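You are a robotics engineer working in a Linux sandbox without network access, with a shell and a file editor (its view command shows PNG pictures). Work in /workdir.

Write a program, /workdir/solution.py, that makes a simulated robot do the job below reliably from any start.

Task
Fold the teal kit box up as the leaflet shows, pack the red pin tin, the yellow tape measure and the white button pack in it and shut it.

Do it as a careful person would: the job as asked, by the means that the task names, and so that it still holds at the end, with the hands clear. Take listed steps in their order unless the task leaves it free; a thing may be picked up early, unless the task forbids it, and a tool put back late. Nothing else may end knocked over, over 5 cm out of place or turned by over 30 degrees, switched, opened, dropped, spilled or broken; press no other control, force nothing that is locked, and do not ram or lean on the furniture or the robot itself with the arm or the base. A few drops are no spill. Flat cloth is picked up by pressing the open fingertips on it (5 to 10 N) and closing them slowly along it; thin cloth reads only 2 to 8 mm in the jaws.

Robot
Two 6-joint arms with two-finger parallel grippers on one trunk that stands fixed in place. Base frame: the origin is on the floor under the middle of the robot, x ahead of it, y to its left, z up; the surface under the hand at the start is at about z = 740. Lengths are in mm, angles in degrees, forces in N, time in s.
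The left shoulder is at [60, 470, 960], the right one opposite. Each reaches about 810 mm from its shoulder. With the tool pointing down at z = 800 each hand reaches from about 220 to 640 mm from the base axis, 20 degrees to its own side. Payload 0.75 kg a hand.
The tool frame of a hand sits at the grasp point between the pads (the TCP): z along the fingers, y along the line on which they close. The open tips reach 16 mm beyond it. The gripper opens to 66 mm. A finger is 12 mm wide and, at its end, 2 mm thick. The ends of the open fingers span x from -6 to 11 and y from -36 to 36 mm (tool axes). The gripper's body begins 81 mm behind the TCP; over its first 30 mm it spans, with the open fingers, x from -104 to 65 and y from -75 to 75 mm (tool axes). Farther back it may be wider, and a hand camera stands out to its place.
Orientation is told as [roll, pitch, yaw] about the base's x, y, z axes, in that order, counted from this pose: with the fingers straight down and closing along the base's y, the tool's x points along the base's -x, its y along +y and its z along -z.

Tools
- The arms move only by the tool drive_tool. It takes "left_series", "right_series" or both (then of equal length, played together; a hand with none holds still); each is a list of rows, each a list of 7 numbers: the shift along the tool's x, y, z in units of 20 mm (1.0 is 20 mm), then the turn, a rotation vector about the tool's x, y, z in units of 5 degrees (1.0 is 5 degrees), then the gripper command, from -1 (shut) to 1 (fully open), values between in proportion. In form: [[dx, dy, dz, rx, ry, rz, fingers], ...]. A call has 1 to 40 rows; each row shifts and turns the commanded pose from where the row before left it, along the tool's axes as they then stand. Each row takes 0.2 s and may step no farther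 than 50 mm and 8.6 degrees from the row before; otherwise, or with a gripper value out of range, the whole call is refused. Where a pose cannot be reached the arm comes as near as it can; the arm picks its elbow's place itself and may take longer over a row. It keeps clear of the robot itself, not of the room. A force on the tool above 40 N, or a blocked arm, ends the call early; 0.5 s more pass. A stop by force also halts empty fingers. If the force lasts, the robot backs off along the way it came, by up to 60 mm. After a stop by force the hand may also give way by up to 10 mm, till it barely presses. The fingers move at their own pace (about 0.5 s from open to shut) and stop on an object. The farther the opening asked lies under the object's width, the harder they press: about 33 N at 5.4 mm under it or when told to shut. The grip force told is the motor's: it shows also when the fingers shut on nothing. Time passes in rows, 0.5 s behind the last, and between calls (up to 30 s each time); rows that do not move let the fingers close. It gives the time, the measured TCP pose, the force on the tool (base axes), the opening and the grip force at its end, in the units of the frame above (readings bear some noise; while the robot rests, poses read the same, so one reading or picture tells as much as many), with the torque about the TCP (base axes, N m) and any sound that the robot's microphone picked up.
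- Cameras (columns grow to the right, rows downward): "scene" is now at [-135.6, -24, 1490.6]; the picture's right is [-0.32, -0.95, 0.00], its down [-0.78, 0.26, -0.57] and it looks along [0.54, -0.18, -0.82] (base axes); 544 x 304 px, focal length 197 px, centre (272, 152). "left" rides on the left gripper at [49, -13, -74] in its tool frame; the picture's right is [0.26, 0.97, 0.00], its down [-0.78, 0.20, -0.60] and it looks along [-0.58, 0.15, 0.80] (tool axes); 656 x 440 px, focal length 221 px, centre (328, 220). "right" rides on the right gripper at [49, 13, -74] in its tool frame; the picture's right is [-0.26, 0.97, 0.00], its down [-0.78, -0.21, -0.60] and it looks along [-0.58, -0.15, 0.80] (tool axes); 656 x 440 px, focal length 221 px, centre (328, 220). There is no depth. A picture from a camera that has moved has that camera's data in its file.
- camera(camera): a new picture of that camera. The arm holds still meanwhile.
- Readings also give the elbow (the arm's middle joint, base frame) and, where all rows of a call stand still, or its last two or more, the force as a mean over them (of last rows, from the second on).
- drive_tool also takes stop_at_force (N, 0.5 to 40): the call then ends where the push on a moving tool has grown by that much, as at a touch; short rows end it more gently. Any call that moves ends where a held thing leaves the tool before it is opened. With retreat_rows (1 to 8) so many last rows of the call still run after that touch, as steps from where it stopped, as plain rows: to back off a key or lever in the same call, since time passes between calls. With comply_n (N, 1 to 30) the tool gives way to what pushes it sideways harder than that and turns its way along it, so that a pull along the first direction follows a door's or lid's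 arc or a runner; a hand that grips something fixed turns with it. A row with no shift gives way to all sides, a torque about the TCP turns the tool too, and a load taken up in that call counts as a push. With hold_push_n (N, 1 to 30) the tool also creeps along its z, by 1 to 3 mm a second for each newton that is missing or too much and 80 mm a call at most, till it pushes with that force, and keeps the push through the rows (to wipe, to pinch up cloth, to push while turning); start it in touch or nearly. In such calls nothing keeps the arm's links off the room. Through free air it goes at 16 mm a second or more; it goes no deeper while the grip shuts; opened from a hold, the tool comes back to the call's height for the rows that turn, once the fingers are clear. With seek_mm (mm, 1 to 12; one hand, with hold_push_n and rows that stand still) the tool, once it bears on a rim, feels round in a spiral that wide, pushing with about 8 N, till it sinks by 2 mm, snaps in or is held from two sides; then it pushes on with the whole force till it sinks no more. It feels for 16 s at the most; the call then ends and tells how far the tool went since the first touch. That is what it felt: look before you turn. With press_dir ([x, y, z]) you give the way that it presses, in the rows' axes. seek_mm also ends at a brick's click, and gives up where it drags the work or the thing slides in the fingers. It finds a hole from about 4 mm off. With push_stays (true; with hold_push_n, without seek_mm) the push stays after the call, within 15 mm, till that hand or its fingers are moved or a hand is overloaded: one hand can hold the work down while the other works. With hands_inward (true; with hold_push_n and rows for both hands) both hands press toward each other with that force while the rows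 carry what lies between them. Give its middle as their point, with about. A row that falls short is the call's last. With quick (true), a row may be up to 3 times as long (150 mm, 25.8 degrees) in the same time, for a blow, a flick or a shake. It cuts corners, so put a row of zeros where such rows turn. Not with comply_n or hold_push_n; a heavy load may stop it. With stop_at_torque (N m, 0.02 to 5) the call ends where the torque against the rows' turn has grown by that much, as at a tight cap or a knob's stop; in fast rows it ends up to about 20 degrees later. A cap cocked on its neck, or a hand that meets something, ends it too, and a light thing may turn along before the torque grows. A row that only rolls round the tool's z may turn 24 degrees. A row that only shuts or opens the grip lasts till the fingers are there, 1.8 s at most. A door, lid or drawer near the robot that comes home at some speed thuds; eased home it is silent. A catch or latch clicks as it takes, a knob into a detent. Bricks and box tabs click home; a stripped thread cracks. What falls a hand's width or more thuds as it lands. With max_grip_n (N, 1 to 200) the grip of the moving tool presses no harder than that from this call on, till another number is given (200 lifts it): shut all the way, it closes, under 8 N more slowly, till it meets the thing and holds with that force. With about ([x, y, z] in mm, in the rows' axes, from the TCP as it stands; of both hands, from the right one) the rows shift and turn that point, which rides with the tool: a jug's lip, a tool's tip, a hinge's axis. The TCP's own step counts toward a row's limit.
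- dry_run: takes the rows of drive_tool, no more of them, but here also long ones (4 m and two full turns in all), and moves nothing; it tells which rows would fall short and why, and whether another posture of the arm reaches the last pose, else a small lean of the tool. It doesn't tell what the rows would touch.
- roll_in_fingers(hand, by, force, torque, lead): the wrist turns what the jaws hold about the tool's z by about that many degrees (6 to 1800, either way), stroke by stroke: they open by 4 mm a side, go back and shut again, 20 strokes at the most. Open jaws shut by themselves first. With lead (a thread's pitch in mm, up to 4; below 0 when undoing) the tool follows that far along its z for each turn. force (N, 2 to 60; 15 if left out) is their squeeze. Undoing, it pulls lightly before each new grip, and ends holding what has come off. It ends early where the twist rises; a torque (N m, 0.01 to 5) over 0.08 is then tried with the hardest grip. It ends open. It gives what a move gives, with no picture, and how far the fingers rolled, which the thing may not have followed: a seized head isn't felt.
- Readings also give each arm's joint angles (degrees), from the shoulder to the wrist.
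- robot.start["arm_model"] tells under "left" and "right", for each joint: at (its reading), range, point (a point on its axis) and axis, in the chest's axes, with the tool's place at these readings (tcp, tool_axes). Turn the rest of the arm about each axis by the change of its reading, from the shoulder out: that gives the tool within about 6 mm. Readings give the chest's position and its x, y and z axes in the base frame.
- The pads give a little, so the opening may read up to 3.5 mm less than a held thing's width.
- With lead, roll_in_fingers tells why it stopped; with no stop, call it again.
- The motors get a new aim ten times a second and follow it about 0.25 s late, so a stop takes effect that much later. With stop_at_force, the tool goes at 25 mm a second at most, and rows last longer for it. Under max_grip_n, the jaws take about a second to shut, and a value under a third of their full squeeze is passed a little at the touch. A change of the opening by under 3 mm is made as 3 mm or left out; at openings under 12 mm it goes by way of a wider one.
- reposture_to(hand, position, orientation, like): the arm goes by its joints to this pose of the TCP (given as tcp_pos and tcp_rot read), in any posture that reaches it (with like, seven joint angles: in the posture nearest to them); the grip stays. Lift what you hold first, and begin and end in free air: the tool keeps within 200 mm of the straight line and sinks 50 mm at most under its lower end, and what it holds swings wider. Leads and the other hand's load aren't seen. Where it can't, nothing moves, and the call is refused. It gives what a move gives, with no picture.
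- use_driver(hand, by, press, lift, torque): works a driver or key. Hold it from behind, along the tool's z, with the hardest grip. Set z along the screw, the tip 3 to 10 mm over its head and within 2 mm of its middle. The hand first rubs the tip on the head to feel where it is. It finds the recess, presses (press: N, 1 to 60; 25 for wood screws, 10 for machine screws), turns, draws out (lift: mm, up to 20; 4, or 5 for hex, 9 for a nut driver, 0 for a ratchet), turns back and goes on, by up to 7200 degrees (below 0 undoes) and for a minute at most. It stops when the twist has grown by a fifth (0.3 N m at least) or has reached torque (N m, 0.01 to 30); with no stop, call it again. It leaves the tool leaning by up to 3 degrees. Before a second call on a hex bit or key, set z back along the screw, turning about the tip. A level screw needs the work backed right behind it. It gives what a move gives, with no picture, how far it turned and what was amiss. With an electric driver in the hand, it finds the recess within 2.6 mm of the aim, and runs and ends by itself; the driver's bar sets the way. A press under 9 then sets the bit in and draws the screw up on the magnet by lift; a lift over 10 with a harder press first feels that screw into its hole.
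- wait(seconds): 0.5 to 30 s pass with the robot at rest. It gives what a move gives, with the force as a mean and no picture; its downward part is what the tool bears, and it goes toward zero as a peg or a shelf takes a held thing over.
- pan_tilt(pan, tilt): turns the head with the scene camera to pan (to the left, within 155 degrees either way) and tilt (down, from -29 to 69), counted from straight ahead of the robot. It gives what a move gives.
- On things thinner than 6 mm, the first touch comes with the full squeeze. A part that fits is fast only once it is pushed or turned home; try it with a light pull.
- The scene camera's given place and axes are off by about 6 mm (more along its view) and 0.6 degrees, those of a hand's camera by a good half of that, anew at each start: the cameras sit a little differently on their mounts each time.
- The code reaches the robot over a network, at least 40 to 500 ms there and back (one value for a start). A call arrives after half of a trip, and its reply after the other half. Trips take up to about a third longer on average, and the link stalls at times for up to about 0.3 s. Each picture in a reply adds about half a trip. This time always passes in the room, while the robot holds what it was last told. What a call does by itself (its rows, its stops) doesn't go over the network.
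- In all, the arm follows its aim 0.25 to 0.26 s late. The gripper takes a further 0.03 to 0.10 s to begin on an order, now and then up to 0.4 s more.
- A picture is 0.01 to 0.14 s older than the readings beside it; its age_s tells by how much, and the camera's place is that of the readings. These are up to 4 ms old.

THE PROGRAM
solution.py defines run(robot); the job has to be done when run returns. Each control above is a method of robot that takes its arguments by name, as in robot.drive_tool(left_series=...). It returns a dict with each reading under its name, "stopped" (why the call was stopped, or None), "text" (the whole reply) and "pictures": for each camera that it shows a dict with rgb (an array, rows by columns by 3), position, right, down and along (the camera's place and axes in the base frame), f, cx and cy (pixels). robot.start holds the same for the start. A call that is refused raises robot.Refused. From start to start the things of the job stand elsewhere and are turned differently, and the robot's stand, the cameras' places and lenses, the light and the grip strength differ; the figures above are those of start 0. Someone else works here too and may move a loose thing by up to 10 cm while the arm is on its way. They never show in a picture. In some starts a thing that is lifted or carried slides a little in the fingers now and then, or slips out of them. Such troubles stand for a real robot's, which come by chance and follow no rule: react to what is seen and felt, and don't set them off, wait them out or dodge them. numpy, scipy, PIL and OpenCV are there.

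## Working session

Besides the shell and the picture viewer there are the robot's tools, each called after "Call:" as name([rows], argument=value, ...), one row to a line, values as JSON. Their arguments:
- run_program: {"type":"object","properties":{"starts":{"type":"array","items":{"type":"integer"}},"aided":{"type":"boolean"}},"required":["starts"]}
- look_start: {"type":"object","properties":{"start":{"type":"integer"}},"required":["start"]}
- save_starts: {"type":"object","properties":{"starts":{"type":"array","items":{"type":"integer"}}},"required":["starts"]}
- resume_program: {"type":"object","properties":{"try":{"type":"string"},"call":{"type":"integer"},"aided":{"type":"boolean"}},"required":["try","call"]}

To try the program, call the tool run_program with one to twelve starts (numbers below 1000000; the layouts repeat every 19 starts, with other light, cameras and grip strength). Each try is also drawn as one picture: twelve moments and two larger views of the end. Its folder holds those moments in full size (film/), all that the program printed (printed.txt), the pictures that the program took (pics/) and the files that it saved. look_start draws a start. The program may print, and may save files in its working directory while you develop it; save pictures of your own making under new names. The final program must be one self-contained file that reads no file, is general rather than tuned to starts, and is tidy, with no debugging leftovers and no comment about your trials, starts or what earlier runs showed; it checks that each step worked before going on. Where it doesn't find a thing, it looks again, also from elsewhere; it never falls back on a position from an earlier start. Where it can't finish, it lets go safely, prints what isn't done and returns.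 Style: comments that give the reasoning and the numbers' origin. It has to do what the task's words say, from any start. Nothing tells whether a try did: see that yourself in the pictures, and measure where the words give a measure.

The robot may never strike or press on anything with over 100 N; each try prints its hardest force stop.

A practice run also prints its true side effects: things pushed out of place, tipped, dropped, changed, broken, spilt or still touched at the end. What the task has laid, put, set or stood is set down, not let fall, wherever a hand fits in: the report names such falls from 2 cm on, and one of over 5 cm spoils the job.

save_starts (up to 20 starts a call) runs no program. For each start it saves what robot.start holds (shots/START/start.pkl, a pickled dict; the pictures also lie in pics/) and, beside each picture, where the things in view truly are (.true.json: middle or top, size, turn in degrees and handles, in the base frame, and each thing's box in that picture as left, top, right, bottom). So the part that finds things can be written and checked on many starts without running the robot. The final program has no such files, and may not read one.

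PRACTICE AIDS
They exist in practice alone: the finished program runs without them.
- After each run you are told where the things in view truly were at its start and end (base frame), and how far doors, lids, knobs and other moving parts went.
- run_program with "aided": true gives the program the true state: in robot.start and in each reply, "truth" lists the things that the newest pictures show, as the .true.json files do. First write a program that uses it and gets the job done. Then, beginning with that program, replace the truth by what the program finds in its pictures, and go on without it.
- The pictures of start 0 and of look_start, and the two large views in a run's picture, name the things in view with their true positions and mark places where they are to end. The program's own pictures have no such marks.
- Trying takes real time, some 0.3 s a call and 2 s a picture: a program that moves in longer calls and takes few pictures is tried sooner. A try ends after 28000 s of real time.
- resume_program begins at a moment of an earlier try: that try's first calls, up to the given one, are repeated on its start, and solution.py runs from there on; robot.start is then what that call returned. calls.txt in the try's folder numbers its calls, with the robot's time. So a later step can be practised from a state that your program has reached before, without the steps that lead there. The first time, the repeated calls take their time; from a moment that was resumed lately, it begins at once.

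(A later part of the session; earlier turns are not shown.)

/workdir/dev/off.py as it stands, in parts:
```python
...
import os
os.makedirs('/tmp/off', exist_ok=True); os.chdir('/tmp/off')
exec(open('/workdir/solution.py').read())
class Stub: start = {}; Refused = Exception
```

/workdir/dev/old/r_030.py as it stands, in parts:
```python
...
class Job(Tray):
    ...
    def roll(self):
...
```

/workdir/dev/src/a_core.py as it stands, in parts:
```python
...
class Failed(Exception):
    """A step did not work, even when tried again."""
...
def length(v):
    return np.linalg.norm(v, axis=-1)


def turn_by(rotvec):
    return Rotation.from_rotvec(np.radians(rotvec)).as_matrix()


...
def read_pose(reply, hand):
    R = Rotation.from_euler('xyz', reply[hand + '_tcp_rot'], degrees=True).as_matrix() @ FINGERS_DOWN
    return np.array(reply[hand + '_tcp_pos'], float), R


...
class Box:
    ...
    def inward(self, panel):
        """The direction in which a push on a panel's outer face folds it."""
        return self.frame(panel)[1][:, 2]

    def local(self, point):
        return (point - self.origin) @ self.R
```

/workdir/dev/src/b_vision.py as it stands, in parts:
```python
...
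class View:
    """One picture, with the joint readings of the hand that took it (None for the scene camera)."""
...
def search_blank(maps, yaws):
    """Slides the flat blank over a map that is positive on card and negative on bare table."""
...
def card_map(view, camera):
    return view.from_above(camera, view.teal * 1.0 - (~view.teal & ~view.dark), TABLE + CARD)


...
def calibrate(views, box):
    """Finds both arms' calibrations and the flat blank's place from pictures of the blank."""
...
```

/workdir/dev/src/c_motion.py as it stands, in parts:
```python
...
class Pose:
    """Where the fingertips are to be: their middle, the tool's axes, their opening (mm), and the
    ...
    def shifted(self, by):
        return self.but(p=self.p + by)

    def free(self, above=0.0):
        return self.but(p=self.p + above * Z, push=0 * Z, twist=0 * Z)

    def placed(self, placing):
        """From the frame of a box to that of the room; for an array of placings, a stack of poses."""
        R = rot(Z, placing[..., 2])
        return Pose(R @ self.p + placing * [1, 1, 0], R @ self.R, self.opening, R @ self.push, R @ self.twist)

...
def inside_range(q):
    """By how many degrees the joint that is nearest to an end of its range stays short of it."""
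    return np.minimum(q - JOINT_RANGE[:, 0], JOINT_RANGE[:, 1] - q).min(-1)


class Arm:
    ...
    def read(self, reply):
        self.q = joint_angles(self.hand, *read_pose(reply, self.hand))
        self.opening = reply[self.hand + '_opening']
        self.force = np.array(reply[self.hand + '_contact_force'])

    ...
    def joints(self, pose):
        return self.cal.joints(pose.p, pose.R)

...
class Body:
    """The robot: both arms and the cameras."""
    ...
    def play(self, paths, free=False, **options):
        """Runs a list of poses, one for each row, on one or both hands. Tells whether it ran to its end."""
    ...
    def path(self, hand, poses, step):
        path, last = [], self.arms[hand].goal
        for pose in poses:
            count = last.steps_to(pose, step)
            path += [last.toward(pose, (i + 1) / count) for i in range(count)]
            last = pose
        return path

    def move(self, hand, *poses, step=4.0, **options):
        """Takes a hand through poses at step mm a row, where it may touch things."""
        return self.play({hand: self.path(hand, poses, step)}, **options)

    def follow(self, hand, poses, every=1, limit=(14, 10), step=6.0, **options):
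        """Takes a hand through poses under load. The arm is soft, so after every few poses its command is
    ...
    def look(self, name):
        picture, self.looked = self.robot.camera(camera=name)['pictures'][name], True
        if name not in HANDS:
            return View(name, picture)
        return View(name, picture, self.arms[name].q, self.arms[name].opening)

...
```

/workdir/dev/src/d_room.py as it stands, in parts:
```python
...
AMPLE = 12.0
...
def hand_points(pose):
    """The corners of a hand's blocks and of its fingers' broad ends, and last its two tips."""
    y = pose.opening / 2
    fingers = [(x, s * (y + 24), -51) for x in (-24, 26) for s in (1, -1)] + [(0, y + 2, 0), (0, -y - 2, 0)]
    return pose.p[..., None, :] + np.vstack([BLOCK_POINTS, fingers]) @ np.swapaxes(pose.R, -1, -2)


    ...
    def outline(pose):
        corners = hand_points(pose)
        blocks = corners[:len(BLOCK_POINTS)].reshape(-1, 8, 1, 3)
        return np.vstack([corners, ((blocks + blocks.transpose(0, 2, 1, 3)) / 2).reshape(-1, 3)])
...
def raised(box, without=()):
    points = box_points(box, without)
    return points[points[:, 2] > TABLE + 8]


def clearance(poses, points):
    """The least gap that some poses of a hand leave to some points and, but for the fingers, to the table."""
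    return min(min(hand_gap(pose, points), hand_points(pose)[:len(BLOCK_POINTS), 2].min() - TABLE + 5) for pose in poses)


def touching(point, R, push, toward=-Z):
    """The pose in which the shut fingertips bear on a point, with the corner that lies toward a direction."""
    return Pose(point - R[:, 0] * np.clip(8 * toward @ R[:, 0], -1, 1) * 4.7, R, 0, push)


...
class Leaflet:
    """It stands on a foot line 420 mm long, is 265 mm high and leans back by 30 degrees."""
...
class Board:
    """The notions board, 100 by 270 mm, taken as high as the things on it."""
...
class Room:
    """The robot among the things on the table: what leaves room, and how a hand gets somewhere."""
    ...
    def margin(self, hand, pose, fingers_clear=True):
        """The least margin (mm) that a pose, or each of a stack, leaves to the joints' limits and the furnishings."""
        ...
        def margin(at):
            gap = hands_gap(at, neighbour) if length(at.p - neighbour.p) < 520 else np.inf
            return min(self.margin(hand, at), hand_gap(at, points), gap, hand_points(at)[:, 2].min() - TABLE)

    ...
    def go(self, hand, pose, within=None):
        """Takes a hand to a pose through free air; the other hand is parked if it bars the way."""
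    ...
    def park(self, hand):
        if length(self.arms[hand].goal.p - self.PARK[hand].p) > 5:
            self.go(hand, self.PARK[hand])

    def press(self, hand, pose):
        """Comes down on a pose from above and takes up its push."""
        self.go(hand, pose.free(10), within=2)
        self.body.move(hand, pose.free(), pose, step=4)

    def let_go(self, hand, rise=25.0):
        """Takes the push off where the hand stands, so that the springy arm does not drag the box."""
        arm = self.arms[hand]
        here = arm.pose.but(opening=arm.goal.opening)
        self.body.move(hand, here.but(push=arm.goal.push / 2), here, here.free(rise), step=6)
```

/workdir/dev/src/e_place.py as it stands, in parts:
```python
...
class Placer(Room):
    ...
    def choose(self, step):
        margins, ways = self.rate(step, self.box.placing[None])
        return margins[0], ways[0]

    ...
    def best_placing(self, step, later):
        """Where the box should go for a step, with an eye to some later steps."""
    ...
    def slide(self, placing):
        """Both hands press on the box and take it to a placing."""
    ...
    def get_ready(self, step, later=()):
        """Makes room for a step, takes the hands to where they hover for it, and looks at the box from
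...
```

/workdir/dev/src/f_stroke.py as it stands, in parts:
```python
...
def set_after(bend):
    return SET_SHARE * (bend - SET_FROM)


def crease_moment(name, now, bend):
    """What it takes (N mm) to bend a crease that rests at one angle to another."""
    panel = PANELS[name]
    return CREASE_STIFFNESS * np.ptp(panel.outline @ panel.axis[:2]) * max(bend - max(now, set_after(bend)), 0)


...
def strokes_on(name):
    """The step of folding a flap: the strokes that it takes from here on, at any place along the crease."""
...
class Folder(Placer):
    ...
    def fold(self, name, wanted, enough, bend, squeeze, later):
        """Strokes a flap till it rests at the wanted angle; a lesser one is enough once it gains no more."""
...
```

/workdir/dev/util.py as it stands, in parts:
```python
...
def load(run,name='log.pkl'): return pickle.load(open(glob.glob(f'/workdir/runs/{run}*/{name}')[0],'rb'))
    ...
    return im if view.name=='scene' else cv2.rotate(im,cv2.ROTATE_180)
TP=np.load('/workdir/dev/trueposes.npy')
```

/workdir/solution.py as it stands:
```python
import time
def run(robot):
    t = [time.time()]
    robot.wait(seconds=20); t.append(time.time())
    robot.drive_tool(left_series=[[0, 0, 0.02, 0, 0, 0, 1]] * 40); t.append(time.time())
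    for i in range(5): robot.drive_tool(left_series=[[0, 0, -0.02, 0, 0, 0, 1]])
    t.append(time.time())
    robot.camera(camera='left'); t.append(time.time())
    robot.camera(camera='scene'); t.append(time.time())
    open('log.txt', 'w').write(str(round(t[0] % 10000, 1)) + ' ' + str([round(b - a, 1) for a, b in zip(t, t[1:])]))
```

```bash
cd /workdir/dev/src
python3 - <<'E'
p='d_room.py'; s=open(p).read()
s=s.replace('''    """The corners of a hand's blocks and of its fingers' broad ends, and last its two tips."""
    y = pose.opening / 2
    fingers = [(x, s * (y + 24), -51) for x in (-24, 26) for s in (1, -1)] + [(0, y + 2, 0), (0, -y - 2, 0)]
''','''    """The corners of a hand's blocks, and then points on the backs of its fingers."""
    fingers = [(x, s * (pose.opening / 2 + 2.3 + 0.42 * k), -k) for s in (1, -1)
               for x, k in ((-24, 51), (26, 51), (0, 24), (0, 0))]
''')
open(p,'w').write(s)
E
cat > g_tray.py <<'E'


# ---------------------------------------------------------------------------------------------
# The ears and the front wall: one hand holds the floor down while the other folds.
# ---------------------------------------------------------------------------------------------
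EARS = ('far back ear', 'near back ear', 'far front ear', 'near front ear')
# An ear that was bent so far rests at about 77 degrees, and the wall pushes it the rest of the way.
EAR_BEND = 143.0


def holding(box, hand, v, elevation, push, spin=0):
    """A hand that comes along the blank from its own side and presses on the middle line of the floor."""
    return touching(box.at(0, v, CARD), aim(box['yaw'] - 90 * SIDE[hand], elevation, spin), box.R @ push)


def ear_hands(name):
    """The hand that pushes an ear, and the one that holds the floor."""
    return HANDS if 'back' in name else HANDS[::-1]


def ear_poses(box, name, angles, elevation):
    """The open hand straddles an ear's end, and the tip of its outer finger takes the ear round. It pushes
    low down and far out: a push at the rim would fold the side, on which the ear hangs, instead."""
    panel, lever, poses = PANELS[name], 47.0, []
    s, t = np.sign(panel.outline[0])
    for angle in angles:
        bent = box.but({name: angle, panel.parent: np.interp(angle, [30, 90], [box[panel.parent], 87])})
        R = aim(box['yaw'] - 90 * t + s * t * np.interp(angle, [60, 135], [0, 35]), elevation)
        finger, upper = R[:, 1] * np.sign(R[:, 1] @ box.R[:, 0] * s), R[:, 0] * np.sign(R[2, 0])
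        tip = bent.at(s * np.interp(angle, [0, 60, 140], [107, 113, 102]), t * (EAR_CREASE + lever), 0, name) - 4.7 * upper
        opening = np.interp(angle, [15, 90], [40, 16])
        push = bent.inward(name) * crease_moment(name, box[name], angle) / lever - Z * np.interp(angle, [60, 100], [0, 2])
        poses.append(Pose(tip - finger * opening / 2, R, opening, push))
    return poses


def ear_step(name):
    def step(box):
        pusher, holder = ear_hands(name)
        # Planned for upright sides, also while they still lie flat.
        box = box.but({side: max(box[side], 80) for side in ('far', 'near')})
        points = raised(box, [name, PANELS[name].parent])
        for elevation in (55, 63):
            poses = ear_poses(box, name, (min(box[name], 60) - 15, 60, 100, EAR_BEND), elevation)
            for steep in (50, 62):
                hold = holding(box, holder, 45 * SIDE[holder], steep, -17 * Z)
                yield Way((elevation, hold), {pusher: [poses[0].free(65), *poses], holder: [hold.free(70), hold]},
                          min(clearance(poses, points), clearance([hold], raised(box))) + 6)
    return step


def front_angle(box):
    return box['front'] + box['top'] + box['inner']


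def catching_poses(box, spin):
    """The shut hand takes the rim of the front flap with the back of its upper finger, which stands upright
    when the hand is at 68 degrees. Up to 40 degrees the rim would jam on it, so the finger rises with it."""
    V, poses = box.R[:, 1], []
    for angle, below, elevation, push in ((0, 1.5, 68, (6, -3)), (4, 1.5, 68, (7, 0)), (10, 1.5, 68, (6.5, 1.5)),
                                          (20, 2, 68, (4.5, 1.5)), (34, 4, 68, (3, 1)), (48, 8, 65, (2.5, 0.5)),
                                          (60, 14, 60, (3, 0))):
        if angle >= front_angle(box) - 6:
            rim = box.but(front=max(angle - box['top'] - box['inner'], box['front'])).at(0, INNER_END, CARD / 2, 'inner')
            tip = rim - below * (Z - V / np.tan(np.radians(elevation + 23))) - 2.3 * V
            poses.append(Pose(tip, aim(box['yaw'] + 90, elevation, spin), 0, box.R @ vec(0, *push)))
    return poses


def rolling_poses(box, spin, radii):
    """The upper fingertip takes the inner wall up, over and down, and so bends the three creases in turn. It
    pushes near the wall's top, so that the first of the two creases there is square before the second gives.
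    The lower fingertip comes to lie against the front wall, so the two end by pinching the double wall."""
    V, poses = box.R[:, 1], []
    for front, top, inner, push in ((75, 0, 0, (3, 0.5)), (90, 0, 0, (4, 0)), (91, 14, 0, (6, -1.5)), (91, 32, 0, (5, -3)),
                                    (91, 50, 0, (4, -5)), (91, 70, 0, (2.5, -7)), (90, 90, 0, (1, -8)), (90, 90, 14, (1, -9)),
                                    (90, 90, 30, (3, -7)), (90, 90, 45, (4, -7)), (90, 90, 60, (5, -7)),
                                    (90, 90, 72, (5, -8)), (90, 90, 82, (6, -8)), (90, 90, 90, (6, -8))):
        if poses and (top < box['top'] or top == 90 and 0 < inner < box['inner']):
            continue
        front = front if poses or front_angle(box) < 66 else box['front']
        bent = box.but(front=front, top=max(top, box['top']), inner=max(inner, box['inner']))
        R = aim(box['yaw'] + 90, np.interp(front_angle(bent), [180, 210, 240, 270], [54, 62, 77, 92]), spin)
        across, wall = R[:, 1] * np.sign(R[:, 1] @ V), bent.inward('front')
        tip = bent.at(0, TOP_CREASE - np.interp(inner, [30, 90], radii), 0, 'inner')
        tip -= across * np.interp(front_angle(bent), [120, 200], [2.3, 0])
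        opening = max((tip - bent.at(0, -HALF_DEPTH, 0, 'front')) @ wall, 0) / (across @ wall) + 3 * (inner < 20)
        poses.append(Pose(tip - across * opening / 2, R, opening, box.R @ vec(0, *push)))
    return poses


def front_poses(box, spin, radii):
    """First a pose that stands off the flap, and then the whole roll."""
    catching, rolling = catching_poses(box, spin), rolling_poses(box, spin, radii)
    if catching:
        return [catching[0].free(1).shifted(-8 * box.R[:, 1]), *catching, *rolling]
    return [rolling[0].free().shifted(-10 * box.inward('inner')), *rolling]


def front_step(box):
    box = box.but({side: max(box[side], 80) for side in ('far', 'near')}).but({ear: max(box[ear], 75) for ear in EARS})
    for spin in (-90, 90):
        poses = front_poses(box, spin, (36, 40))
        keys = [poses[0].free(60), poses[0], poses[-14:][0], poses[-8], poses[-1]]
        # The holder leans toward the front, against the push that the other hand gives.
        hold = holding(box, 'left', 43, 48, vec(0, -3, -21))
        yield Way((spin, hold), {'left': [hold.free(70), hold], 'right': keys}, clearance([hold], raised(box)) + 6)


class Tray(Folder):
    def push_ear(self, name, elevation, hold):
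        body, box, (pusher, holder) = self.body, self.box, ear_hands(name)
        poses = ear_poses(box, name, np.linspace(box[name] - 15, EAR_BEND, 25), elevation)
        self.press(holder, hold.placed(box.placing))
        body.fly(pusher, poses[0], step=12, within=2)
        body.follow(pusher, poses[1:], every=4, limit=(12, 10))
        # The way back stays low, so that the finger does not lift the ear and tip the side.
        low = self.arms[pusher].goal.p[2]
        back = [pose.free(low - pose.p[2]) for pose in ear_poses(box, name, np.linspace(EAR_BEND, 50, 6), elevation)]
        body.move(pusher, *back, back[-1].free(30), step=10)
        body.fly(pusher, back[-1].free(85))
        self.let_go(holder)
        self.box = box.but({name: set_after(EAR_BEND)})
        self.observe(pusher, holder)

    def fold_ear(self, name, later):
        for _ in range(4):
            if self.box[name] > 60:
                return
            self.push_ear(name, *self.get_ready(ear_step(name), later))
        if self.box[name] < 50:
            raise Failed(f'the {name} does not stay folded')

    def roll_front(self, spin, hold):
        body, box, arm = self.body, self.box, self.arms['right']
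        poses = front_poses(box, spin, VARIANT['radii'])
        self.press('left', hold.placed(box.placing))
        body.fly('right', poses[0], step=12, within=1.5)
        body.heard = ''
        body.follow('right', poses[1:], limit=(16, 10), step=5, max_grip_n=25)
        pinch = poses[-1].but(opening=0)
        for down, squeeze in ((8, 25), (15, 25), (21, 25), (21, 200)):
            if 'click' not in body.heard:
                body.follow('right', [pinch.but(push=pinch.push * [1, 1, 0] - down * Z)], limit=(16, 3), max_grip_n=squeeze)
        loose = arm.pose.but(opening=24)
        body.move('right', loose, loose.but(opening=50), step=6)
        body.move('right', loose.but(opening=60).free(55), step=10)
        body.fly('right', loose.but(opening=FULL_OPENING).free(100))
        self.let_go('left')
        self.box = box.but(front=90, top=90, inner=90) if 'click' in body.heard else box.but(front=50, top=45, inner=45)
        self.observe(*HANDS)

    def lock_front(self):
        for _ in range(3):
            if front_angle(self.box) > 250:
                return
            self.roll_front(*self.get_ready(front_step))
        if front_angle(self.box) < 250:
            raise Failed('the front wall does not lock')
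E
cat > h_lid.py <<'E'


# ---------------------------------------------------------------------------------------------
# The back wall and the lid.
# ---------------------------------------------------------------------------------------------
LIFTED = 68.0


def made_up(box):
    """The box as it will be once its front is locked and the lid's flaps are folded."""
    return box.but({name: max(box[name], 88) for name in ('far', 'near', 'front', 'top', 'inner', 'far wing', 'near wing')},
                   tuck=max(box['tuck'], 70))


def lifting_pose(box, back, opening, share):
    """The left hand on the tuck flap, by which it lifts the lid; it turns by a share of the lid's angle only."""
    bent, axis = box.but(back=back), box.R @ PANELS['back'].axis
    R = rot(axis, box['tuck'] + box['lid'] + box['back'] - 90 + share * (back - box['back'])) @ aim(box['yaw'], 90)
    return Pose(bent.at(0, TUCK_END - 16, CARD / 2, 'tuck'), R, opening, 1.5 * bent.inward('back') * (back > box['back']))


def lid_pose(box, back, lid, radius, force):
    """The shut left hand pushing on the lid from behind, so many mm from its crease."""
    bent = box.but(back=back, lid=lid)
    R = aim(box['yaw'] - 90, np.interp(back + lid, [40, 90, 160], [18, 32, 55]))
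    return touching(bent.at(0, LID_CREASE + radius, 0, 'lid'), R, force * bent.inward('lid'), bent.inward('lid'))


def behind_lid(box, radius):
    start = lid_pose(box, box['back'], box['lid'], radius, 0)
    return [start.shifted(60 * box.R[:, 1]), start.shifted(12 * box.R[:, 1])]


def tuck_pose(box, lid, tuck):
    """The shut right hand pushing on the tuck flap from the front."""
    bent, radius = box.but(back=90, lid=lid, tuck=tuck), 29
    force = crease_moment('tuck', box['tuck'], tuck) / radius
    return touching(bent.at(0, TUCK_CREASE + radius, 0, 'tuck'), aim(box['yaw'] + 90, 36),
                    force * bent.inward('tuck'), bent.inward('tuck'))


def on_ridge(box, push):
    """The right hand lying on the top of the front wall, which a fingertip would slip off."""
    R = aim(box['yaw'] + 90, 33)
    return Pose(box.at(0, -72, WALL + CARD + 0.5) + 14 * R[:, 2] + 10.4 * R[:, 0] * np.sign(R[2, 0]), R, 0, box.R @ vec(0, *push))


def back_step(box):
    box = made_up(box)
    rest, upright = box.but(back=max(box['back'], set_after(LIFTED))), box.but(back=92)
    for share in (0.7, 0.45):
        lifting = [lifting_pose(box, box['back'], 30, share).free(70)] + [lifting_pose(box, a, 0, share) for a in (0, LIFTED)]
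        pushing = [*behind_lid(rest, 122), lid_pose(box, 92, 0, 122, 2)]
        for v, elevation, spin in ((-5, 76, -90), (-5, 76, 90), (8, 64, -90), (8, 64, 90), (-5, 70, 0)):
            hold = holding(box, 'right', v, elevation, -12 * Z, spin)
            yield Way((share, hold), {'left': lifting * (box['back'] < 22) + pushing, 'right': [hold.free(80), hold]},
                      clearance([hold], raised(upright)) + 4)


def shut_step(box):
    box = made_up(box).but(back=max(box['back'], 45))
    left = [*behind_lid(box, 110), lid_pose(box, 90, 0, 110, 2), lid_pose(box, 90, 90, 75, 18)]
    right = [on_ridge(box, (0, 0)).free(50), on_ridge(box, (3, -14)), tuck_pose(box, 66, 55), tuck_pose(box, 75, 100)]
    yield Way((), {'left': left, 'right': right}, AMPLE)


class Lid(Tray):
    def lift_lid(self, share):
        body, box = self.body, self.box
        body.fly('left', lifting_pose(box, box['back'], 30, share).free(32), within=2)
        body.fly('left', lifting_pose(box, box['back'], 30, share), step=10)
        body.play({'left': [lifting_pose(box, box['back'], 0, share)] * 7}, max_grip_n=18)
        body.follow('left', [lifting_pose(box, a, 0, share) for a in np.linspace(box['back'], LIFTED, 9)[1:]], every=2, step=12)
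        down = [lifting_pose(box, a, 0, share).free() for a in np.linspace(LIFTED, set_after(LIFTED), 4)]
        loose = down[-1].but(opening=34)
        body.move('left', *down, loose, loose, loose.shifted(-45 * loose.R[:, 2]), step=12)
        self.box = box.but(back=set_after(LIFTED))

    def raise_back(self, share, hold):
        body = self.body
        self.press('right', hold.placed(self.box.placing))
        if self.box['back'] < 22:
            self.lift_lid(share)
            self.go('left', behind_lid(self.box, 122)[0])
            self.observe('left')
        box = self.box
        if box['back'] >= 22:
            angles = np.linspace(box['back'], 92, 9)
            body.fly('left', behind_lid(box, 122)[1], within=3)
            body.follow('left', [lid_pose(box, a, box['lid'], 122, a / 50) for a in angles], every=3, step=12)
            self.box = box.but(back=set_after(92))
            body.move('left', *[lid_pose(box, a, box['lid'], 122, 0) for a in np.linspace(92, 40, 5)],
                      behind_lid(self.box, 122)[0], step=16)
        self.let_go('right', 80)
        self.observe(*HANDS)

    def fold_back(self, later):
        for _ in range(4):
            if self.box['back'] > 38:
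                return
            self.raise_back(*self.get_ready(back_step, later))
        if self.box['back'] < 30:
            raise Failed('the back wall does not stay up')

    def push_shut(self):
        body, box, V = self.body, self.box, self.box.R[:, 1]
        self.press('right', on_ridge(box, (3, -14)))
        body.fly('left', behind_lid(box, 110)[1], within=3)
        body.heard = ''
        # The back wall has to stand before the wings come down, which is from 43 degrees of the lid on.
        body.follow('left', [lid_pose(box, a, box['lid'], 110, a / 45) for a in np.linspace(box['back'], 90, 6)], every=3, step=12)
        body.follow('left', [lid_pose(box, 90, a, np.interp(a, [0, 66], [110, 75]), 3) for a in (12, 24, 35, 44, 52, 58)
                             if a > box['lid'] or a == 58], step=8)
        clear = tuck_pose(box, 66, box['tuck']).free().shifted(-22 * V)
        self.let_go('right', 8)
        body.fly('right', self.arms['right'].goal.shifted(-45 * V), clear, step=12, within=2)
        body.follow('left', [lid_pose(box, 90, a, 75, 3.5) for a in (63, 66, 66)])
        body.look('right')
        # The left hand leans forward against the push on the tuck flap.
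        last = tuck_pose(box, 66, 105)
        braced = lid_pose(box, 90, 66, 75, 5)
        body.follow('left', [braced.but(push=braced.push - 0.3 * last.push)], limit=(14, 10))
        body.follow('right', [tuck_pose(box, 66, a) for a in np.linspace(min(box['tuck'], 95), 105, 4)])
        for lid in (70, 73, 76):
            down = lid_pose(box, 90, lid, 75, 6)
            body.play({hand: body.path(hand, [pose.shifted(self.arms[hand].ahead)], 3) for hand, pose in
                       (('left', down.but(push=down.push - 0.3 * last.push)), ('right', tuck_pose(box, lid, 104)))})
        body.follow('left', [lid_pose(box, 90, 78, 75, 6)])
        body.move('right', self.arms['right'].pose.free(3).shifted(-12 * V), clear.shifted(-25 * V), step=8)
        body.look('right')
        for lid, force in ((84, 7), (90, 8), (90, 14), (90, 20)):
            body.follow('left', [lid_pose(box, 90, lid, 75, force)], limit=(10, 3))
        self.let_go('left', 40)
        body.fly('left', self.arms['left'].goal.free(90).shifted(40 * V))
        self.box = box.but(back=90, lid=90, tuck=90)
        self.observe(*HANDS)

    def shut(self):
        for _ in range(2):
            self.get_ready(shut_step)
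            self.push_shut()
            if self.box['back'] + self.box['lid'] > 170 and self.box['lid'] > 84:
                return
        raise Failed('the lid does not stay shut')
E
cat > i_pack.py <<'E'


# ---------------------------------------------------------------------------------------------
# Packing.
# ---------------------------------------------------------------------------------------------
# Length, width and height (mm).
SIZES = {'red pin tin': (66, 44, 20), 'white button pack': (70, 46, 21), 'yellow tape measure': (50, 50, 19)}
# Where each may lie in the box, as (u, v, direction of its length). These leave room for the fingers
# beside it, and for the wings and the tuck flap along the walls.
SLOTS = {'red pin tin': ((-39, 25, 0), (-31, 26, 90)), 'white button pack': ((39, 25, 0), (31, 25, 90)),
         'yellow tape measure': ((0, -33, 90),)}


class Thing:
    """A thing to be packed: the middle of its underside, and the direction of its length."""

    def __init__(self, name, foot, yaw):
        self.name, self.foot, self.yaw = name, np.array(foot, float), yaw
        self.length, self.width, self.height = SIZES[name]

    def grip(self, heading, tilt, opening, lean=0.0):
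        """The hand across its width, tilted along its length and leaning sideways, the tips 4 mm over its foot."""
        R = rot(rot(Z, heading) @ X, lean) @ aim(heading, 90 - tilt)
        return Pose(self.foot + (10 + abs(lean) / 4) * Z + 6 * R[:, 2], R, opening)


class Packer(Lid):
    def best_pick(self, thing, tilt):
        """The margin and the pose with which the right hand takes a thing at a tilt."""
        turns = (0, 180) if thing.length > thing.width else (0, 45, 90, 135, 180, 225, 270, 315)
        picks = [(lean, thing.grip(thing.yaw + turn, tilt, FULL_OPENING, lean)) for lean in (0, 7, -7, 14, -14) for turn in turns]
        rated = [(min(AMPLE, *(self.margin('right', pose, False) for pose in (pick, pick.free(80)))) - abs(lean) / 2
                  - abs(self.arms['right'].joints(pick)[5]) / 100 + 1, pick) for lean, pick in picks]
        return max(rated, key=lambda pair: pair[0])

    def pack_step(self, name):
        def step(box):
            box = made_up(box).but(back=max(box['back'], 46))
            points, thing = raised(box), self.things[name]
            for tilt in (0, 12, -12, 25, -25):
                reach, pick = self.best_pick(thing, tilt)
                for u, v, yaw in SLOTS[name]:
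                    for turn in (0, 180):
                        put = Thing(name, box.at(u, v, CARD), yaw).grip(yaw + turn, tilt, thing.width + 7)
                        yield Way((pick, put), {'right': [put.free(85), put]}, min(reach, clearance([put], points) + 8))
        return step

    def pack(self, name, later):
        body, arm, step = self.body, self.arms['right'], self.pack_step(name)
        if self.choose(step)[0] < -10:
            raise Failed(f'the right hand cannot bring the {name} into the box')
        pick, put = self.choose(step)[1].settings
        self.go('right', pick.free(90))
        self.find_things()
        pick, put = self.choose(step)[1].settings
        thing, put = self.things[name], put.placed(self.box.placing)
        body.fly('right', pick.free(30), within=1.5)
        body.fly('right', pick, step=8, within=2.5)
        body.play({'right': [pick.but(opening=0)] * 8}, max_grip_n=12)
        body.fly('right', pick.but(opening=0).free(85), step=14)
        self.go('right', put.but(opening=0).free(85))
        body.look('right')
        body.fly('right', put.but(opening=0).free(55), within=1.5)
        body.fly('right', put.but(opening=0).free(8), step=8, within=1.5)
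        body.move('right', put.but(opening=0, push=-2 * Z), step=3)
        body.play({'right': [put] * 4})
        body.fly('right', put.free(20), put.free(95), step=10)
        self.observe('right')
E
cat > j_job.py <<'E'


# ---------------------------------------------------------------------------------------------
# The job.
# ---------------------------------------------------------------------------------------------
class Job(Packer):
    def survey(self):
        body = self.body
        views = [View(name, picture) for name, picture in body.robot.start['pictures'].items()]
        maps = sum(card_map(view, view.given) * (1 if view.name == 'scene' else 0.3) for view in views)
        _, box = search_blank(maps, np.arange(-60, 61, 3))
        body.fly('right', self.PARK['right'])
        views = []
        for hand, s in SIDE.items():
            x, y = box['x'], box['y'] + (60 if hand == 'left' else -30)
            for dx, dy, z, R in ((-20, 90, 900, aim(-90 * s, 90, 15 * s)), (-20, 20, 850, aim(-80 * s, 60, 90 * s)),
                                 (-40, 20, 870, aim(0, 105)), (10, 20, 850, aim(-60 * s, 55, -100 * s)),
                                 (-10, 60, 850, aim(-90 * s, 80))):
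                pose = Pose((max(x + dx, 290), y + dy * s, z), R, FULL_OPENING)
                while inside_range(self.arms[hand].joints(pose)) < 6 and abs(pose.p[1]) < 400:
                    pose = pose.shifted(vec(-5, 20 * s, 0))
                body.fly(hand, pose, step=26)
                views.append(body.look(hand))
            body.fly(hand, self.PARK[hand], step=26)
        views.append(body.look('scene'))
        cals, body.scene_error, self.box, misses = calibrate(views, box)
        for hand, arm in self.arms.items():
            arm.cal = cals[hand]
            arm.goal = arm.pose
        return misses

    def fold_sides(self):
        self.fold('far', 82, 76, 165, 30, [strokes_on('near')])
        self.fold('near', 82, 76, 165, 30, [ear_step(EARS[0])])

    def fold_ears(self):
        for i, name in enumerate(EARS):
            self.fold_ear(name, [*map(ear_step, EARS[i + 1:]), front_step])

    def fold_flaps(self):
        later = [strokes_on('near wing'), strokes_on('tuck')]
        self.fold('far wing', 89, 86, 165, 24, later)
        self.fold('near wing', 89, 86, 165, 24, later[1:])
        self.fold('tuck', *VARIANT['tuck'], 24, [])

    def stand_back(self):
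        self.find_things()
        steps = [back_step, *map(self.pack_step, SIZES), shut_step]
        if min(self.choose(step)[0] for step in steps) < 3:
            self.slide(self.best_placing(steps[0], steps[1:]))
        self.fold_back(steps[1:])

    def pack_all(self):
        self.park('left')
        for name in SIZES:
            self.pack(name, [])
E
cd ..; cat > spy.py <<'E'


# ------------------------------- development only -------------------------------
import pickle, glob, time, sys, types, traceback
np.set_printoptions(suppress=True, precision=1, linewidth=200)
LOG = open('log.txt', 'w')
def log(*a): print(*a, file=LOG, flush=True)
SHORT = {'left side': 'near', 'right side': 'far', 'left front ear': 'near front ear', 'right front ear': 'far front ear', 'left back ear': 'near back ear',
         'right back ear': 'far back ear', 'front wall': 'front', 'wall top': 'top', 'inner wall': 'inner', 'back wall': 'back', 'lid': 'lid', 'left lid wing': 'near wing', 'right lid wing': 'far wing'}
ABBR = {'far': 'F', 'near': 'N', 'front': 'fr', 'top': 'to', 'inner': 'in', 'back': 'ba', 'lid': 'li', 'tuck': 'tu', 'far wing': 'Fw', 'near wing': 'Nw', 'far front ear': 'Ff', 'near front ear': 'Nf', 'far back ear': 'Fb', 'near back ear': 'Nb'}
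class Spy:
    def __init__(s, robot, n=0):
        s.robot = robot; s.start = robot.start; s.Refused = robot.Refused; s.n = n; s.truth = robot.start.get('truth'); s.last = robot.start; s.bad = 0; s.known = {}; s.things = {}; s.shown = {}; s.note()
    def __getattr__(s, name):
        def call(**kw):
            r = getattr(s.robot, name)(**kw); s.n += 1; s.truth = r.get('truth', s.truth); s.note()
            if 'left_tcp_pos' in r: s.last = r
            extra = [l for l in r['text'].split('\n') if not l.startswith(('t:', 'left_', 'right_', 'chest', 'left joints', 'right joints', 'head', 'taken', 'stops so far'))]
            if extra: log('   !', s.n, str(extra)[:220])
            return r
        return call
    def note(s):
        for t in s.truth or []:
            s.things[t['name']] = t
            if t['name'] == 'teal kit box': s.known.update(x=t['centre'][0], y=t['centre'][1], yaw=t['yaw'], z=t['centre'][2], tilt=t['tilt'])
            elif 'now' in t and t['name'].startswith('teal'): s.known[SHORT.get(t['name'][13:], 'tuck')] = t['now']
    def state(s): return {k: v for k, v in s.known.items() if k not in ('z', 'tilt')}
    def brief(s, full=False):
        out = [f'{ABBR.get(k, k)}={v:g}' for k, v in s.known.items() if (abs(v) > .5 and (k != 'z' or v > 742) if full else abs(v - s.shown.get(k, 0)) >= 1)]
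        s.shown.update({k: v for k, v in s.known.items() if full or abs(v - s.shown.get(k, 0)) >= 1}); return ' '.join(out)
JOB = None
def who():
    skip = ('play', 'spy_play', 'move', 'fly', 'follow', 'who', '<listcomp>', '<dictcomp>', 'spy_look', 'look')
    return next(f'{f.name}' for f in traceback.extract_stack()[::-1] if f.name not in skip)
_play = Body.play
def spy_play(self, paths, free=False, **options):
    done = _play(self, paths, free, **options); box = JOB.box if JOB else None; parts = []
    for h in paths:
        a = self.arms[h]; R = box.R if box else np.eye(3)
        parts.append(f"{h[0]} {np.round(box.local(a.pose.p) if box else a.pose.p).astype(int)} e{(a.pose.p - a.goal.p + a.ahead) @ R} F{np.round(a.force @ R).astype(int)} o{a.opening:.0f} g{self.reply[h + '_gripper_force']:.0f}")
    log(' ', self.robot.n, who(), *parts, '|', self.robot.brief()); return done
Body.play = spy_play
PICS = []
_look = Body.look
def spy_look(self, name):
    view = _look(self, name)
    PICS.append(dict(n=self.robot.n, name=name, q=view.q, opening=view.opening, truth=dict(self.robot.known), things=dict(self.robot.things), who=[f.name for f in traceback.extract_stack()[-5:-1]], prior=JOB.box.state if JOB and JOB.box else None,
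                     cal={h: a.cal.values for h, a in self.arms.items()}, arms={h: (a.q, a.opening) for h, a in self.arms.items()}, scene_error=self.scene_error, frame=getattr(JOB, 'frame', None)))
    pickle.dump(PICS, open('pics.pkl', 'wb')); return view
Body.look = spy_look
def timed(cls, name, show=lambda *a: ''):
    f = getattr(cls, name)
    def g(self, *a, **k):
        t = time.process_time(); log(f'>{name}', *[x for x in a if isinstance(x, (str, int, float, np.ndarray))]); r = f(self, *a, **k)
        if show(r) != '': log(f'<{name}', show(r), f'cpu {time.process_time() - t:.1f}')
        return r
    setattr(cls, name, g)
timed(Placer, 'best_placing', lambda r: str(r)); timed(Folder, 'stroke'); timed(Tray, 'push_ear'); timed(Tray, 'roll_front'); timed(Lid, 'raise_back'); timed(Lid, 'push_shut'); timed(Packer, 'pack')
_choose = Placer.choose
def spy_choose(self, step):
    r = _choose(self, step); log('  margin', step.__qualname__.split('.')[0], round(r[0], 1)); return r
Placer.choose = spy_choose
def _mod():
    m = types.ModuleType('solmod'); sys.modules['solmod'] = m
    for k, v in list(globals().items()):
        if isinstance(v, type) and v.__module__ in (__name__, 'solmod', 'builtins') and k[0].isupper(): v.__module__ = 'solmod'; setattr(m, k, v)
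def save(job, name):
    _mod(); body = job.body; r, rep = body.robot, body.reply; body.robot = None; body.reply = {k: v for k, v in rep.items() if k != 'pictures'}
    pickle.dump((r.n, r.known, r.things, job), open(f'ck_{name}.pkl', 'wb')); body.robot = r; body.reply = rep; log('CHECKPOINT', name, 'call', r.n, 't', rep['t'], r.brief(True))
def job_from(robot, run, name):
    global JOB
    _mod(); n, known, things, JOB = pickle.load(open(glob.glob(f'/workdir/runs/{run}*/ck_{name}.pkl')[0], 'rb'))
    JOB.body.robot = Spy(robot, n); JOB.body.robot.known = {**known, **JOB.body.robot.known}; JOB.body.robot.things = {**things, **JOB.body.robot.things}; return JOB
def to_seen(job, p, yaw):
    """true frame -> the frame of the calibration"""
    true, seen = job.frame; d = seen[2] - true[2]
    return (rot(Z, d) @ (vec(p[0], p[1], 0) - true * [1, 1, 0]) + seen * [1, 1, 0])[:2], yaw + d
E
cat > truth.py <<'E'
def true_observe(self, *hands):
    r = self.body.robot
    for h in hands: self.body.look(h)
    if len(hands) != 1: self.body.look('scene')
    st = r.state(); p, yaw = to_seen(self, (st['x'], st['y']), st['yaw'])
    self.box = self.box.but(st).placed((*p, yaw)); log('   ->', r.n, r.brief(True))
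    if 'box leaflet' in r.things:
        t = r.things['box leaflet']; p, yaw = to_seen(self, vec(*t['centre']) - rot(Z, t['yaw'] + 90) @ X * 96, t['yaw'] + 90); self.leaflet = Leaflet(p, yaw)
    if 'notions board' in r.things:
        t = r.things['notions board']; self.board = Board(*to_seen(self, t['centre'], t['yaw']))
Room.observe = true_observe
def true_things(self):
    self.body.look('right'); self.things = {}
    for name in SIZES:
        if name not in self.body.robot.things: self.body.look('scene')
        t = self.body.robot.things[name]; p, yaw = to_seen(self, t['centre'], t['yaw']); self.things[name] = Thing(name, (*p, t['foot_top_z'][0]), yaw)
        log('   thing', name, t['centre'], t['yaw'], t['tilt'])
Room.find_things = true_things
def begin(robot):
    global JOB
    JOB = job = Job(Body(Spy(robot))); misses = job.survey(); st = job.body.robot.state()
    job.frame = (vec(st['x'], st['y'], st['yaw']), job.box.placing)
    log('SURVEY', *job.frame, [(len(r), np.median(abs(r)).round(2).item()) for r in misses]); [log(a.cal.values) for a in job.arms.values()]
    job.observe(); return job
def stages(job, first='fold_sides', last=None):
    names = ['fold_sides', 'fold_ears', 'lock_front', 'fold_flaps', 'stand_back', 'pack_all', 'shut']
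    try:
        for name in names[names.index(first):names.index(last) + 1 if last else None]:
            getattr(job, name)(); save(job, name)
        print('done')
    except Exception as e:
        log(traceback.format_exc()); print('failed in', name, repr(e))
    print(job.body.robot.brief(True))
E
cat > r.py <<'E'
VARIANT = {}
def run(robot):
    k = int(abs(robot.start['left_tcp_pos'][0] * 10 + robot.start['right_tcp_pos'][1] * 10))
    VARIANT.update(radii=((36, 42), (28, 36), (28, 28))[k % 3], tuck=((88, 84, 165), (68, 62, 138))[k // 3 % 2]); log(VARIANT)
    job = begin(robot); save(job, 'survey'); stages(job)
E
cat > build.sh <<'E'
#!/bin/bash
cd /workdir/dev; cat src/*.py "$@" > ../solution.py; python3 -m py_compile ../solution.py
E
./build.sh spy.py truth.py r.py; python3 - <<'E'
import pickle
s=pickle.load(open('/workdir/shots/0/start.pkl','rb')); print(s.keys()); print(s['text'][:300])
E
```

```text
dict_keys(['stopped', 'text', 't', 'left_tcp_pos', 'left_tcp_rot', 'left_contact_force', 'left_wrist_torque', 'left_opening', 'left_gripper_force', 'left_joint angles', 'left_elbow', 'right_tcp_pos', 'right_tcp_rot', 'right_contact_force', 'right_wrist_torque', 'right_opening', 'right_gripper_force', 'right_joint angles', 'right_elbow', 'chest position', 'chest axes', 'head pan, tilt', 'pictures', 'arm_model'])
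t: 0.0
left_tcp_pos: [341.4, 90.0, 1005.0]
left_tcp_rot: [1.0, 0.8, -0.2]
left_contact_force: [-0.2, -0.1, 0.1]
left_wrist_torque: [0.03, -0.02, 0.0]
left_opening: 65.9
left_gripper_force: 0.0
left_joint angles: [53.5, 24.2, 0.0, 66.6, 0.1, 90.5, 53.2]
left_elbow: [166.0, 327.0, 1209.0]
right_tcp_po
```

```bash
cd /workdir/dev; cat > stub.py <<'E'
# kinematic dry run of the whole job: python3 stub.py STARTS...
import os, sys, pickle, json, glob, time
os.makedirs('/tmp/off', exist_ok=True); os.chdir('/tmp/off')
exec(open('/workdir/solution.py').read())
TP = np.load('/workdir/dev/trueposes.npy')
class Kin:
    Refused = Exception
    def __init__(s, n):
        s.start = pickle.load(open(f'/workdir/shots/{n}/start.pkl', 'rb')); s.pose = {h: read_pose(s.start, h) for h in HANDS}; s.open = {h: 66 for h in HANDS}; s.t = 0; s.pics = 0
        s.start['truth'] = [t for f in glob.glob(f'/workdir/shots/{n}/pics/*.true.json') for t in json.load(open(f))['things']]
    def reply(s):
        r = dict(stopped=None, text='t: 0', t=s.t)
        for h, (p, R) in s.pose.items():
            r.update({h + '_tcp_pos': p, h + '_tcp_rot': Rotation.from_matrix(R @ FINGERS_DOWN).as_euler('xyz', degrees=True), h + '_opening': s.open[h], h + '_contact_force': np.zeros(3), h + '_gripper_force': 0})
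        return r
    def drive_tool(s, **kw):
        for h in HANDS:
            for row in kw.get(h + '_series', []):
                p, R = s.pose[h]; s.pose[h] = (p + R @ np.array(row[:3]) * 20, R @ turn_by(np.array(row[3:6]) * 5)); s.open[h] = (row[6] + 1) * 33
                assert length(np.array(row[:3])) <= 2.5 and length(np.array(row[3:6])) <= 1.72
        s.t += 0.2 * len(kw.get('left_series', kw.get('right_series'))) + 0.7
        return s.reply()
    def camera(s, camera): s.pics += 1; return {**s.reply(), 'pictures': s.start['pictures']}
def give(self, q, pose): return _give(self, q, pose) * (np.ndim(q) > 1)
_give = Arm.give; Arm.give = give
def observe(self, *hands):
    self.body.looked = True; self.body.robot.robot.pics += len(hands)
    if self.box['top'] == 45: self.box = self.box.but(front=90, top=90, inner=90, far=89, near=89)
    for w in ('far wing', 'near wing', 'tuck'):
        if self.box[w] == 85: self.box = self.box.but({w: 91})
    if self.box['tuck'] > 70 and VARIANT['tuck'][0] < 70: self.box = self.box.but(tuck=72)
Room.observe = observe
_slide = Placer.slide
def slide(self, placing): self.slides.append((who(), np.round(placing).astype(int).tolist())); _slide(self, placing)
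Placer.slide = slide
for n in map(int, sys.argv[1:]):
    LOG = open(f'log{n}.txt', 'w'); t0 = time.time()
    VARIANT.update(radii=(36, 42), tuck=((88, 84, 165), (68, 62, 138))[n % 2])
    robot = Kin(n); JOB = job = Job(Body(Spy(robot))); job.slides = []
    for a in job.arms.values(): a.lag[:] = 0; a.learn = lambda b: None
    job.box = Box(dict(zip(('x', 'y', 'yaw'), TP[n][:3]))); job.frame = (job.box.placing,) * 2
    T = job.body.robot.things
    t = T['box leaflet']; job.leaflet = Leaflet(vec(*t['centre']) - rot(Z, t['yaw'] + 90) @ X * 96, t['yaw'] + 90)
    t = T.get('notions board'); job.board = Board(t['centre'], t['yaw'])
    for k in SIZES:
        if k not in T: T[k] = dict(centre=2 * vec(*t['centre']) - next(T[o]['centre'] for o in SIZES if o in T and o[0] != 'y') if k[0] != 'y' else t['centre'], yaw=t['yaw'], tilt=0, foot_top_z=[749, 769])
    for h in HANDS[::-1]: job.body.fly(h, job.PARK[h])
    save = lambda *a: None
    try: stages(job)
    except Exception as e: print('ERR', repr(e))
    print(n, 'foot', round(job.leaflet.foot[0]), 'calls', job.body.robot.n, 't', round(robot.t), 'pics', robot.pics, 'cpu', round(time.time() - t0), np.round(TP[n][:3]), [s[1] for s in job.slides])
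E
python3 stub.py 16; grep -v '^  [0-9]' /tmp/off/log16.txt | tail -30
```

```text
Traceback (most recent call last):
  File "/workdir/dev/stub.py", line 43, in <module>
    t = T['box leaflet']; job.leaflet = Leaflet(vec(*t['centre']) - rot(Z, t['yaw'] + 90) @ X * 96, t['yaw'] + 90)
        ~^^^^^^^^^^^^^^^
KeyError: 'box leaflet'
```

```bash
cd /workdir/dev; python3 - <<'E'
import json,glob,pickle,numpy as np
TP=np.load('trueposes.npy'); L={}
known={0:(583,127,-91),1:(563,160,-90),4:(565,112,-87),6:(580,110,-94),7:(567,159,-90),8:(620,153,-90),10:(577,161,-90),16:(632,147,-92),17:(583,113,-90),18:(581,205,-86)}
for n in range(19):
    T={t['name']:t for f in glob.glob(f'/workdir/shots/{n}/pics/*.true.json') for t in json.load(open(f))['things']}
    print(n,np.round(TP[n]),[(k[:3],T[k]['centre'][:2],T[k]['yaw']) for k in ('box leaflet','notions board','red pin tin','white button pack') if k in T])
E
```

```text
0 [278. 157.   0.] [('box', [583.0, 127.0], -91.0), ('not', [388.0, -224.0], -179.0), ('red', [386.0, -134.0], -176.0), ('whi', [389.0, -314.0], 177.0)]
1 [302. 161.  16.] [('box', [563.0, 160.0], -91.0), ('not', [465.0, -196.0], -65.0), ('red', [383.0, -234.0], -62.0), ('whi', [546.0, -157.0], -69.0)]
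2 [453.  83.   5.] [('red', [450.0, -206.0], -103.0), ('whi', [624.0, -255.0], -110.0)]
3 [343.  57.  18.] [('not', [481.0, -206.0], -80.0), ('red', [393.0, -222.0], -77.0), ('whi', [570.0, -191.0], -84.0)]
4 [300.   7.  26.] [('box', [565.0, 112.0], -87.0), ('red', [548.0, -260.0], 88.0), ('whi', [369.0, -245.0], 81.0)]
5 [403. 144.  -7.] [('red', [632.0, -187.0], 81.0), ('whi', [456.0, -151.0], 74.0)]
6 [287.  42. -17.] [('box', [580.0, 110.0], -94.0), ('not', [397.0, -252.0], 72.0), ('red', [482.0, -280.0], 75.0), ('whi', [311.0, -224.0], 68.0)]
7 [293.  81.  -5.] [('box', [567.0, 159.0], -87.0), ('not', [406.0, -228.0], -125.0), ('red', [333.0, -176.0], -122.0), ('whi', [480.0, -280.0], -129.0)]
8 [341. 162.  -5.] [('box', [620.0, 153.0], -91.0), ('not', [357.0, -219.0], 148.0), ('red', [404.0, -143.0], 151.0), ('whi', [310.0, -296.0], 144.0)]
9 [304.  22.  27.] [('not', [368.0, -312.0], -90.0), ('red', [278.0, -313.0], -87.0), ('whi', [458.0, -311.0], -94.0)]
10 [273. 165. -20.] [('box', [577.0, 161.0], -89.0), ('red', [479.0, -141.0], 123.0), ('whi', [324.0, -232.0], 116.0)]
11 [454.  84.   8.] [('not', [497.0, -230.0], -110.0), ('red', [412.0, -199.0], -107.0), ('whi', [581.0, -262.0], -114.0)]
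12 [381.  90.  17.] [('not', [487.0, -237.0], -71.0), ('red', [402.0, -267.0], -68.0), ('whi', [572.0, -207.0], -75.0)]
13 [374. 157.   1.] [('not', [408.0, -142.0], 102.0), ('red', [496.0, -124.0], 105.0), ('whi', [320.0, -161.0], 98.0)]
14 [272.  -2.   3.] [('not', [442.0, -311.0], 107.0), ('red', [528.0, -285.0], 110.0), ('whi', [356.0, -338.0], 103.0)]
15 [285.  55.  11.] [('not', [460.0, -227.0], -179.0), ('red', [458.0, -137.0], -176.0), ('whi', [462.0, -317.0], 177.0)]
16 [385. 117.  -4.] [('not', [372.0, -203.0], -121.0), ('red', [295.0, -157.0], -118.0), ('whi', [449.0, -249.0], -125.0)]
17 [289.  34.   8.] [('box', [583.0, 113.0], -88.0), ('not', [410.0, -275.0], -97.0), ('red', [321.0, -264.0], -94.0), ('whi', [499.0, -286.0], -101.0)]
18 [282. 136. -15.] [('box', [581.0, 205.0], -86.0), ('not', [393.0, -169.0], 63.0), ('red', [473.0, -210.0], 66.0), ('whi', [313.0, -129.0], 59.0)]
```

```bash
cd /workdir/dev; python3 - <<'E'
s=open('stub.py').read()
s=s.replace("""    t = T['box leaflet']; job""","""    T.setdefault('box leaflet', dict(centre=(632, 147, 0) if n == 16 else (max(TP[n][0] + 247, 570), 140, 0), yaw=-90))
    if 'notions board' not in T: T['notions board'] = dict(centre=(vec(*T['red pin tin']['centre']) + T['white button pack']['centre']) / 2, yaw=T['red pin tin']['yaw'] - 3)
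    t = T['box leaflet']; job""")
open('stub.py','w').write(s)
E
python3 stub.py 16; grep -v '^  [0-9]' /tmp/off/log16.txt | tail -30
```

```text
done
x=385 y=117 yaw=-4
16 foot 536 calls 315 t 760 pics 77 cpu 13 [385. 117.  -4.] [[366, 120, -5], [396, 120, 5], [366, 100, -5], [366, 60, 0]]
  margin shut_step 12.0
>best_placing
<best_placing [366.  60.   0.] cpu 4.5
  margin back_step 12.0
  margin back_step 12.0
>raise_back 0.45
>pack red pin tin
  margin Packer 12.0
  margin Packer 12.0
   thing red pin tin [295.0, -157.0, 759.0] -118.0 0
   thing white button pack [449.0, -249.0, 759.0] -125.0 0
   thing yellow tape measure [372.0, -203.0, 758.0] -141.0 0
  margin Packer 12.0
>pack white button pack
  margin Packer 12.0
  margin Packer 12.0
   thing red pin tin [295.0, -157.0, 759.0] -118.0 0
   thing white button pack [449.0, -249.0, 759.0] -125.0 0
   thing yellow tape measure [372.0, -203.0, 758.0] -141.0 0
  margin Packer 12.0
>pack yellow tape measure
  margin Packer 12.0
  margin Packer 12.0
   thing red pin tin [295.0, -157.0, 759.0] -118.0 0
   thing white button pack [449.0, -249.0, 759.0] -125.0 0
   thing yellow tape measure [372.0, -203.0, 758.0] -141.0 0
  margin Packer 12.0
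  margin shut_step 12.0
  margin shut_step 12.0
>push_shut
```

```bash
cd /workdir/dev; (python3 stub.py 0 1 2 3 4 5 6 7 8 > /tmp/a.txt 2>&1 &  python3 stub.py 9 10 11 12 13 14 15 17 18 > /tmp/b.txt 2>&1; wait); cat /tmp/a.txt /tmp/b.txt | grep -v '^x=' | cut -c1-250
```

```text
failed in fold_sides Failed('there is no room on the table for the next step')
0 foot 487 calls 38 t 113 pics 13 cpu 9 [278. 157.   0.] [[294, 160, -5], [318, 160, -5]]
done
1 foot 467 calls 337 t 834 pics 90 cpu 24 [302. 161.  16.] [[366, 260, -5], [372, 280, 0], [336, 180, 5], [336, 120, 0], [336, 100, 5], [300, 180, -20], [300, 100, -10]]
done
2 foot 604 calls 305 t 720 pics 73 cpu 11 [453.  83.   5.] [[426, 80, 10], [408, 60, 0], [396, 40, 0]]
done
3 foot 494 calls 314 t 766 pics 78 cpu 12 [343.  57.  18.] [[390, 240, 0], [348, 100, 0], [366, 100, -5], [354, 80, -5]]
failed in fold_sides Failed('there is no room on the table for the next step')
4 foot 469 calls 23 t 80 pics 5 cpu 6 [300.   7.  26.] []
done
5 foot 554 calls 308 t 743 pics 73 cpu 11 [403. 144.  -7.] [[348, 100, 5], [366, 100, -5], [354, 80, -5]]
done
6 foot 484 calls 324 t 796 pics 83 cpu 15 [287.  42. -17.] [[318, 40, -5], [384, 220, -5], [348, 100, 0], [366, 100, -5], [366, 60, 0]]
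failed in fold_sides Failed('there is no room on the table for the next step')
7 foot 471 calls 37 t 110 pics 13 cpu 4 [293.  81.  -5.] [[324, 80, 5], [360, 80, 10]]
done
8 foot 524 calls 314 t 759 pics 77 cpu 13 [341. 162.  -5.] [[396, 140, 5], [354, 100, 0], [366, 100, -5], [366, 60, 0]]
done
9 foot 474 calls 340 t 869 pics 91 cpu 15 [304.  22.  27.] [[306, 40, 20], [372, -40, 15], [366, -40, 10], [324, 160, -5], [336, 100, 5], [324, 140, -15], [324, 100, -10]]
done
10 foot 481 calls 332 t 822 pics 86 cpu 20 [273. 165. -20.] [[306, 160, -5], [366, 120, 10], [342, 100, 0], [342, 100, 5], [342, 140, -10], [324, 100, -10]]
done
11 foot 605 calls 314 t 754 pics 77 cpu 11 [454.  84.   8.] [[426, 80, 10], [390, 60, 15], [408, 60, 5], [390, 40, 5]]
done
12 foot 532 calls 315 t 755 pics 79 cpu 12 [381.  90.  17.] [[396, 100, 10], [378, 80, 5], [390, 80, 0], [372, 60, 0]]
done
13 foot 525 calls 323 t 788 pics 82 cpu 13 [374. 157.   1.] [[354, 160, 0], [396, 140, 5], [330, 120, 5], [342, 120, -10], [330, 100, -10]]
done
14 foot 474 calls 348 t 895 pics 95 cpu 16 [272.  -2.   3.] [[294, 100, -5], [312, 100, 15], [372, -40, 15], [366, -40, 10], [324, 160, -5], [336, 100, 5], [324, 140, -15], [324, 100, -10]]
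done
15 foot 474 calls 329 t 819 pics 86 cpu 19 [285.  55.  11.] [[306, 120, -5], [378, 240, 0], [312, 220, -10], [330, 100, 5], [324, 140, -15], [324, 100, -10]]
failed in fold_sides Failed('there is no room on the table for the next step')
17 foot 487 calls 30 t 95 pics 9 cpu 9 [289.  34.   8.] [[318, 20, 5]]
done
18 foot 485 calls 348 t 865 pics 96 cpu 21 [282. 136. -15.] [[306, 140, -5], [372, 140, 10], [372, 120, 15], [354, 140, 5], [270, 140, -5], [294, 140, -10], [342, 180, -10], [324, 100, -10]]
```

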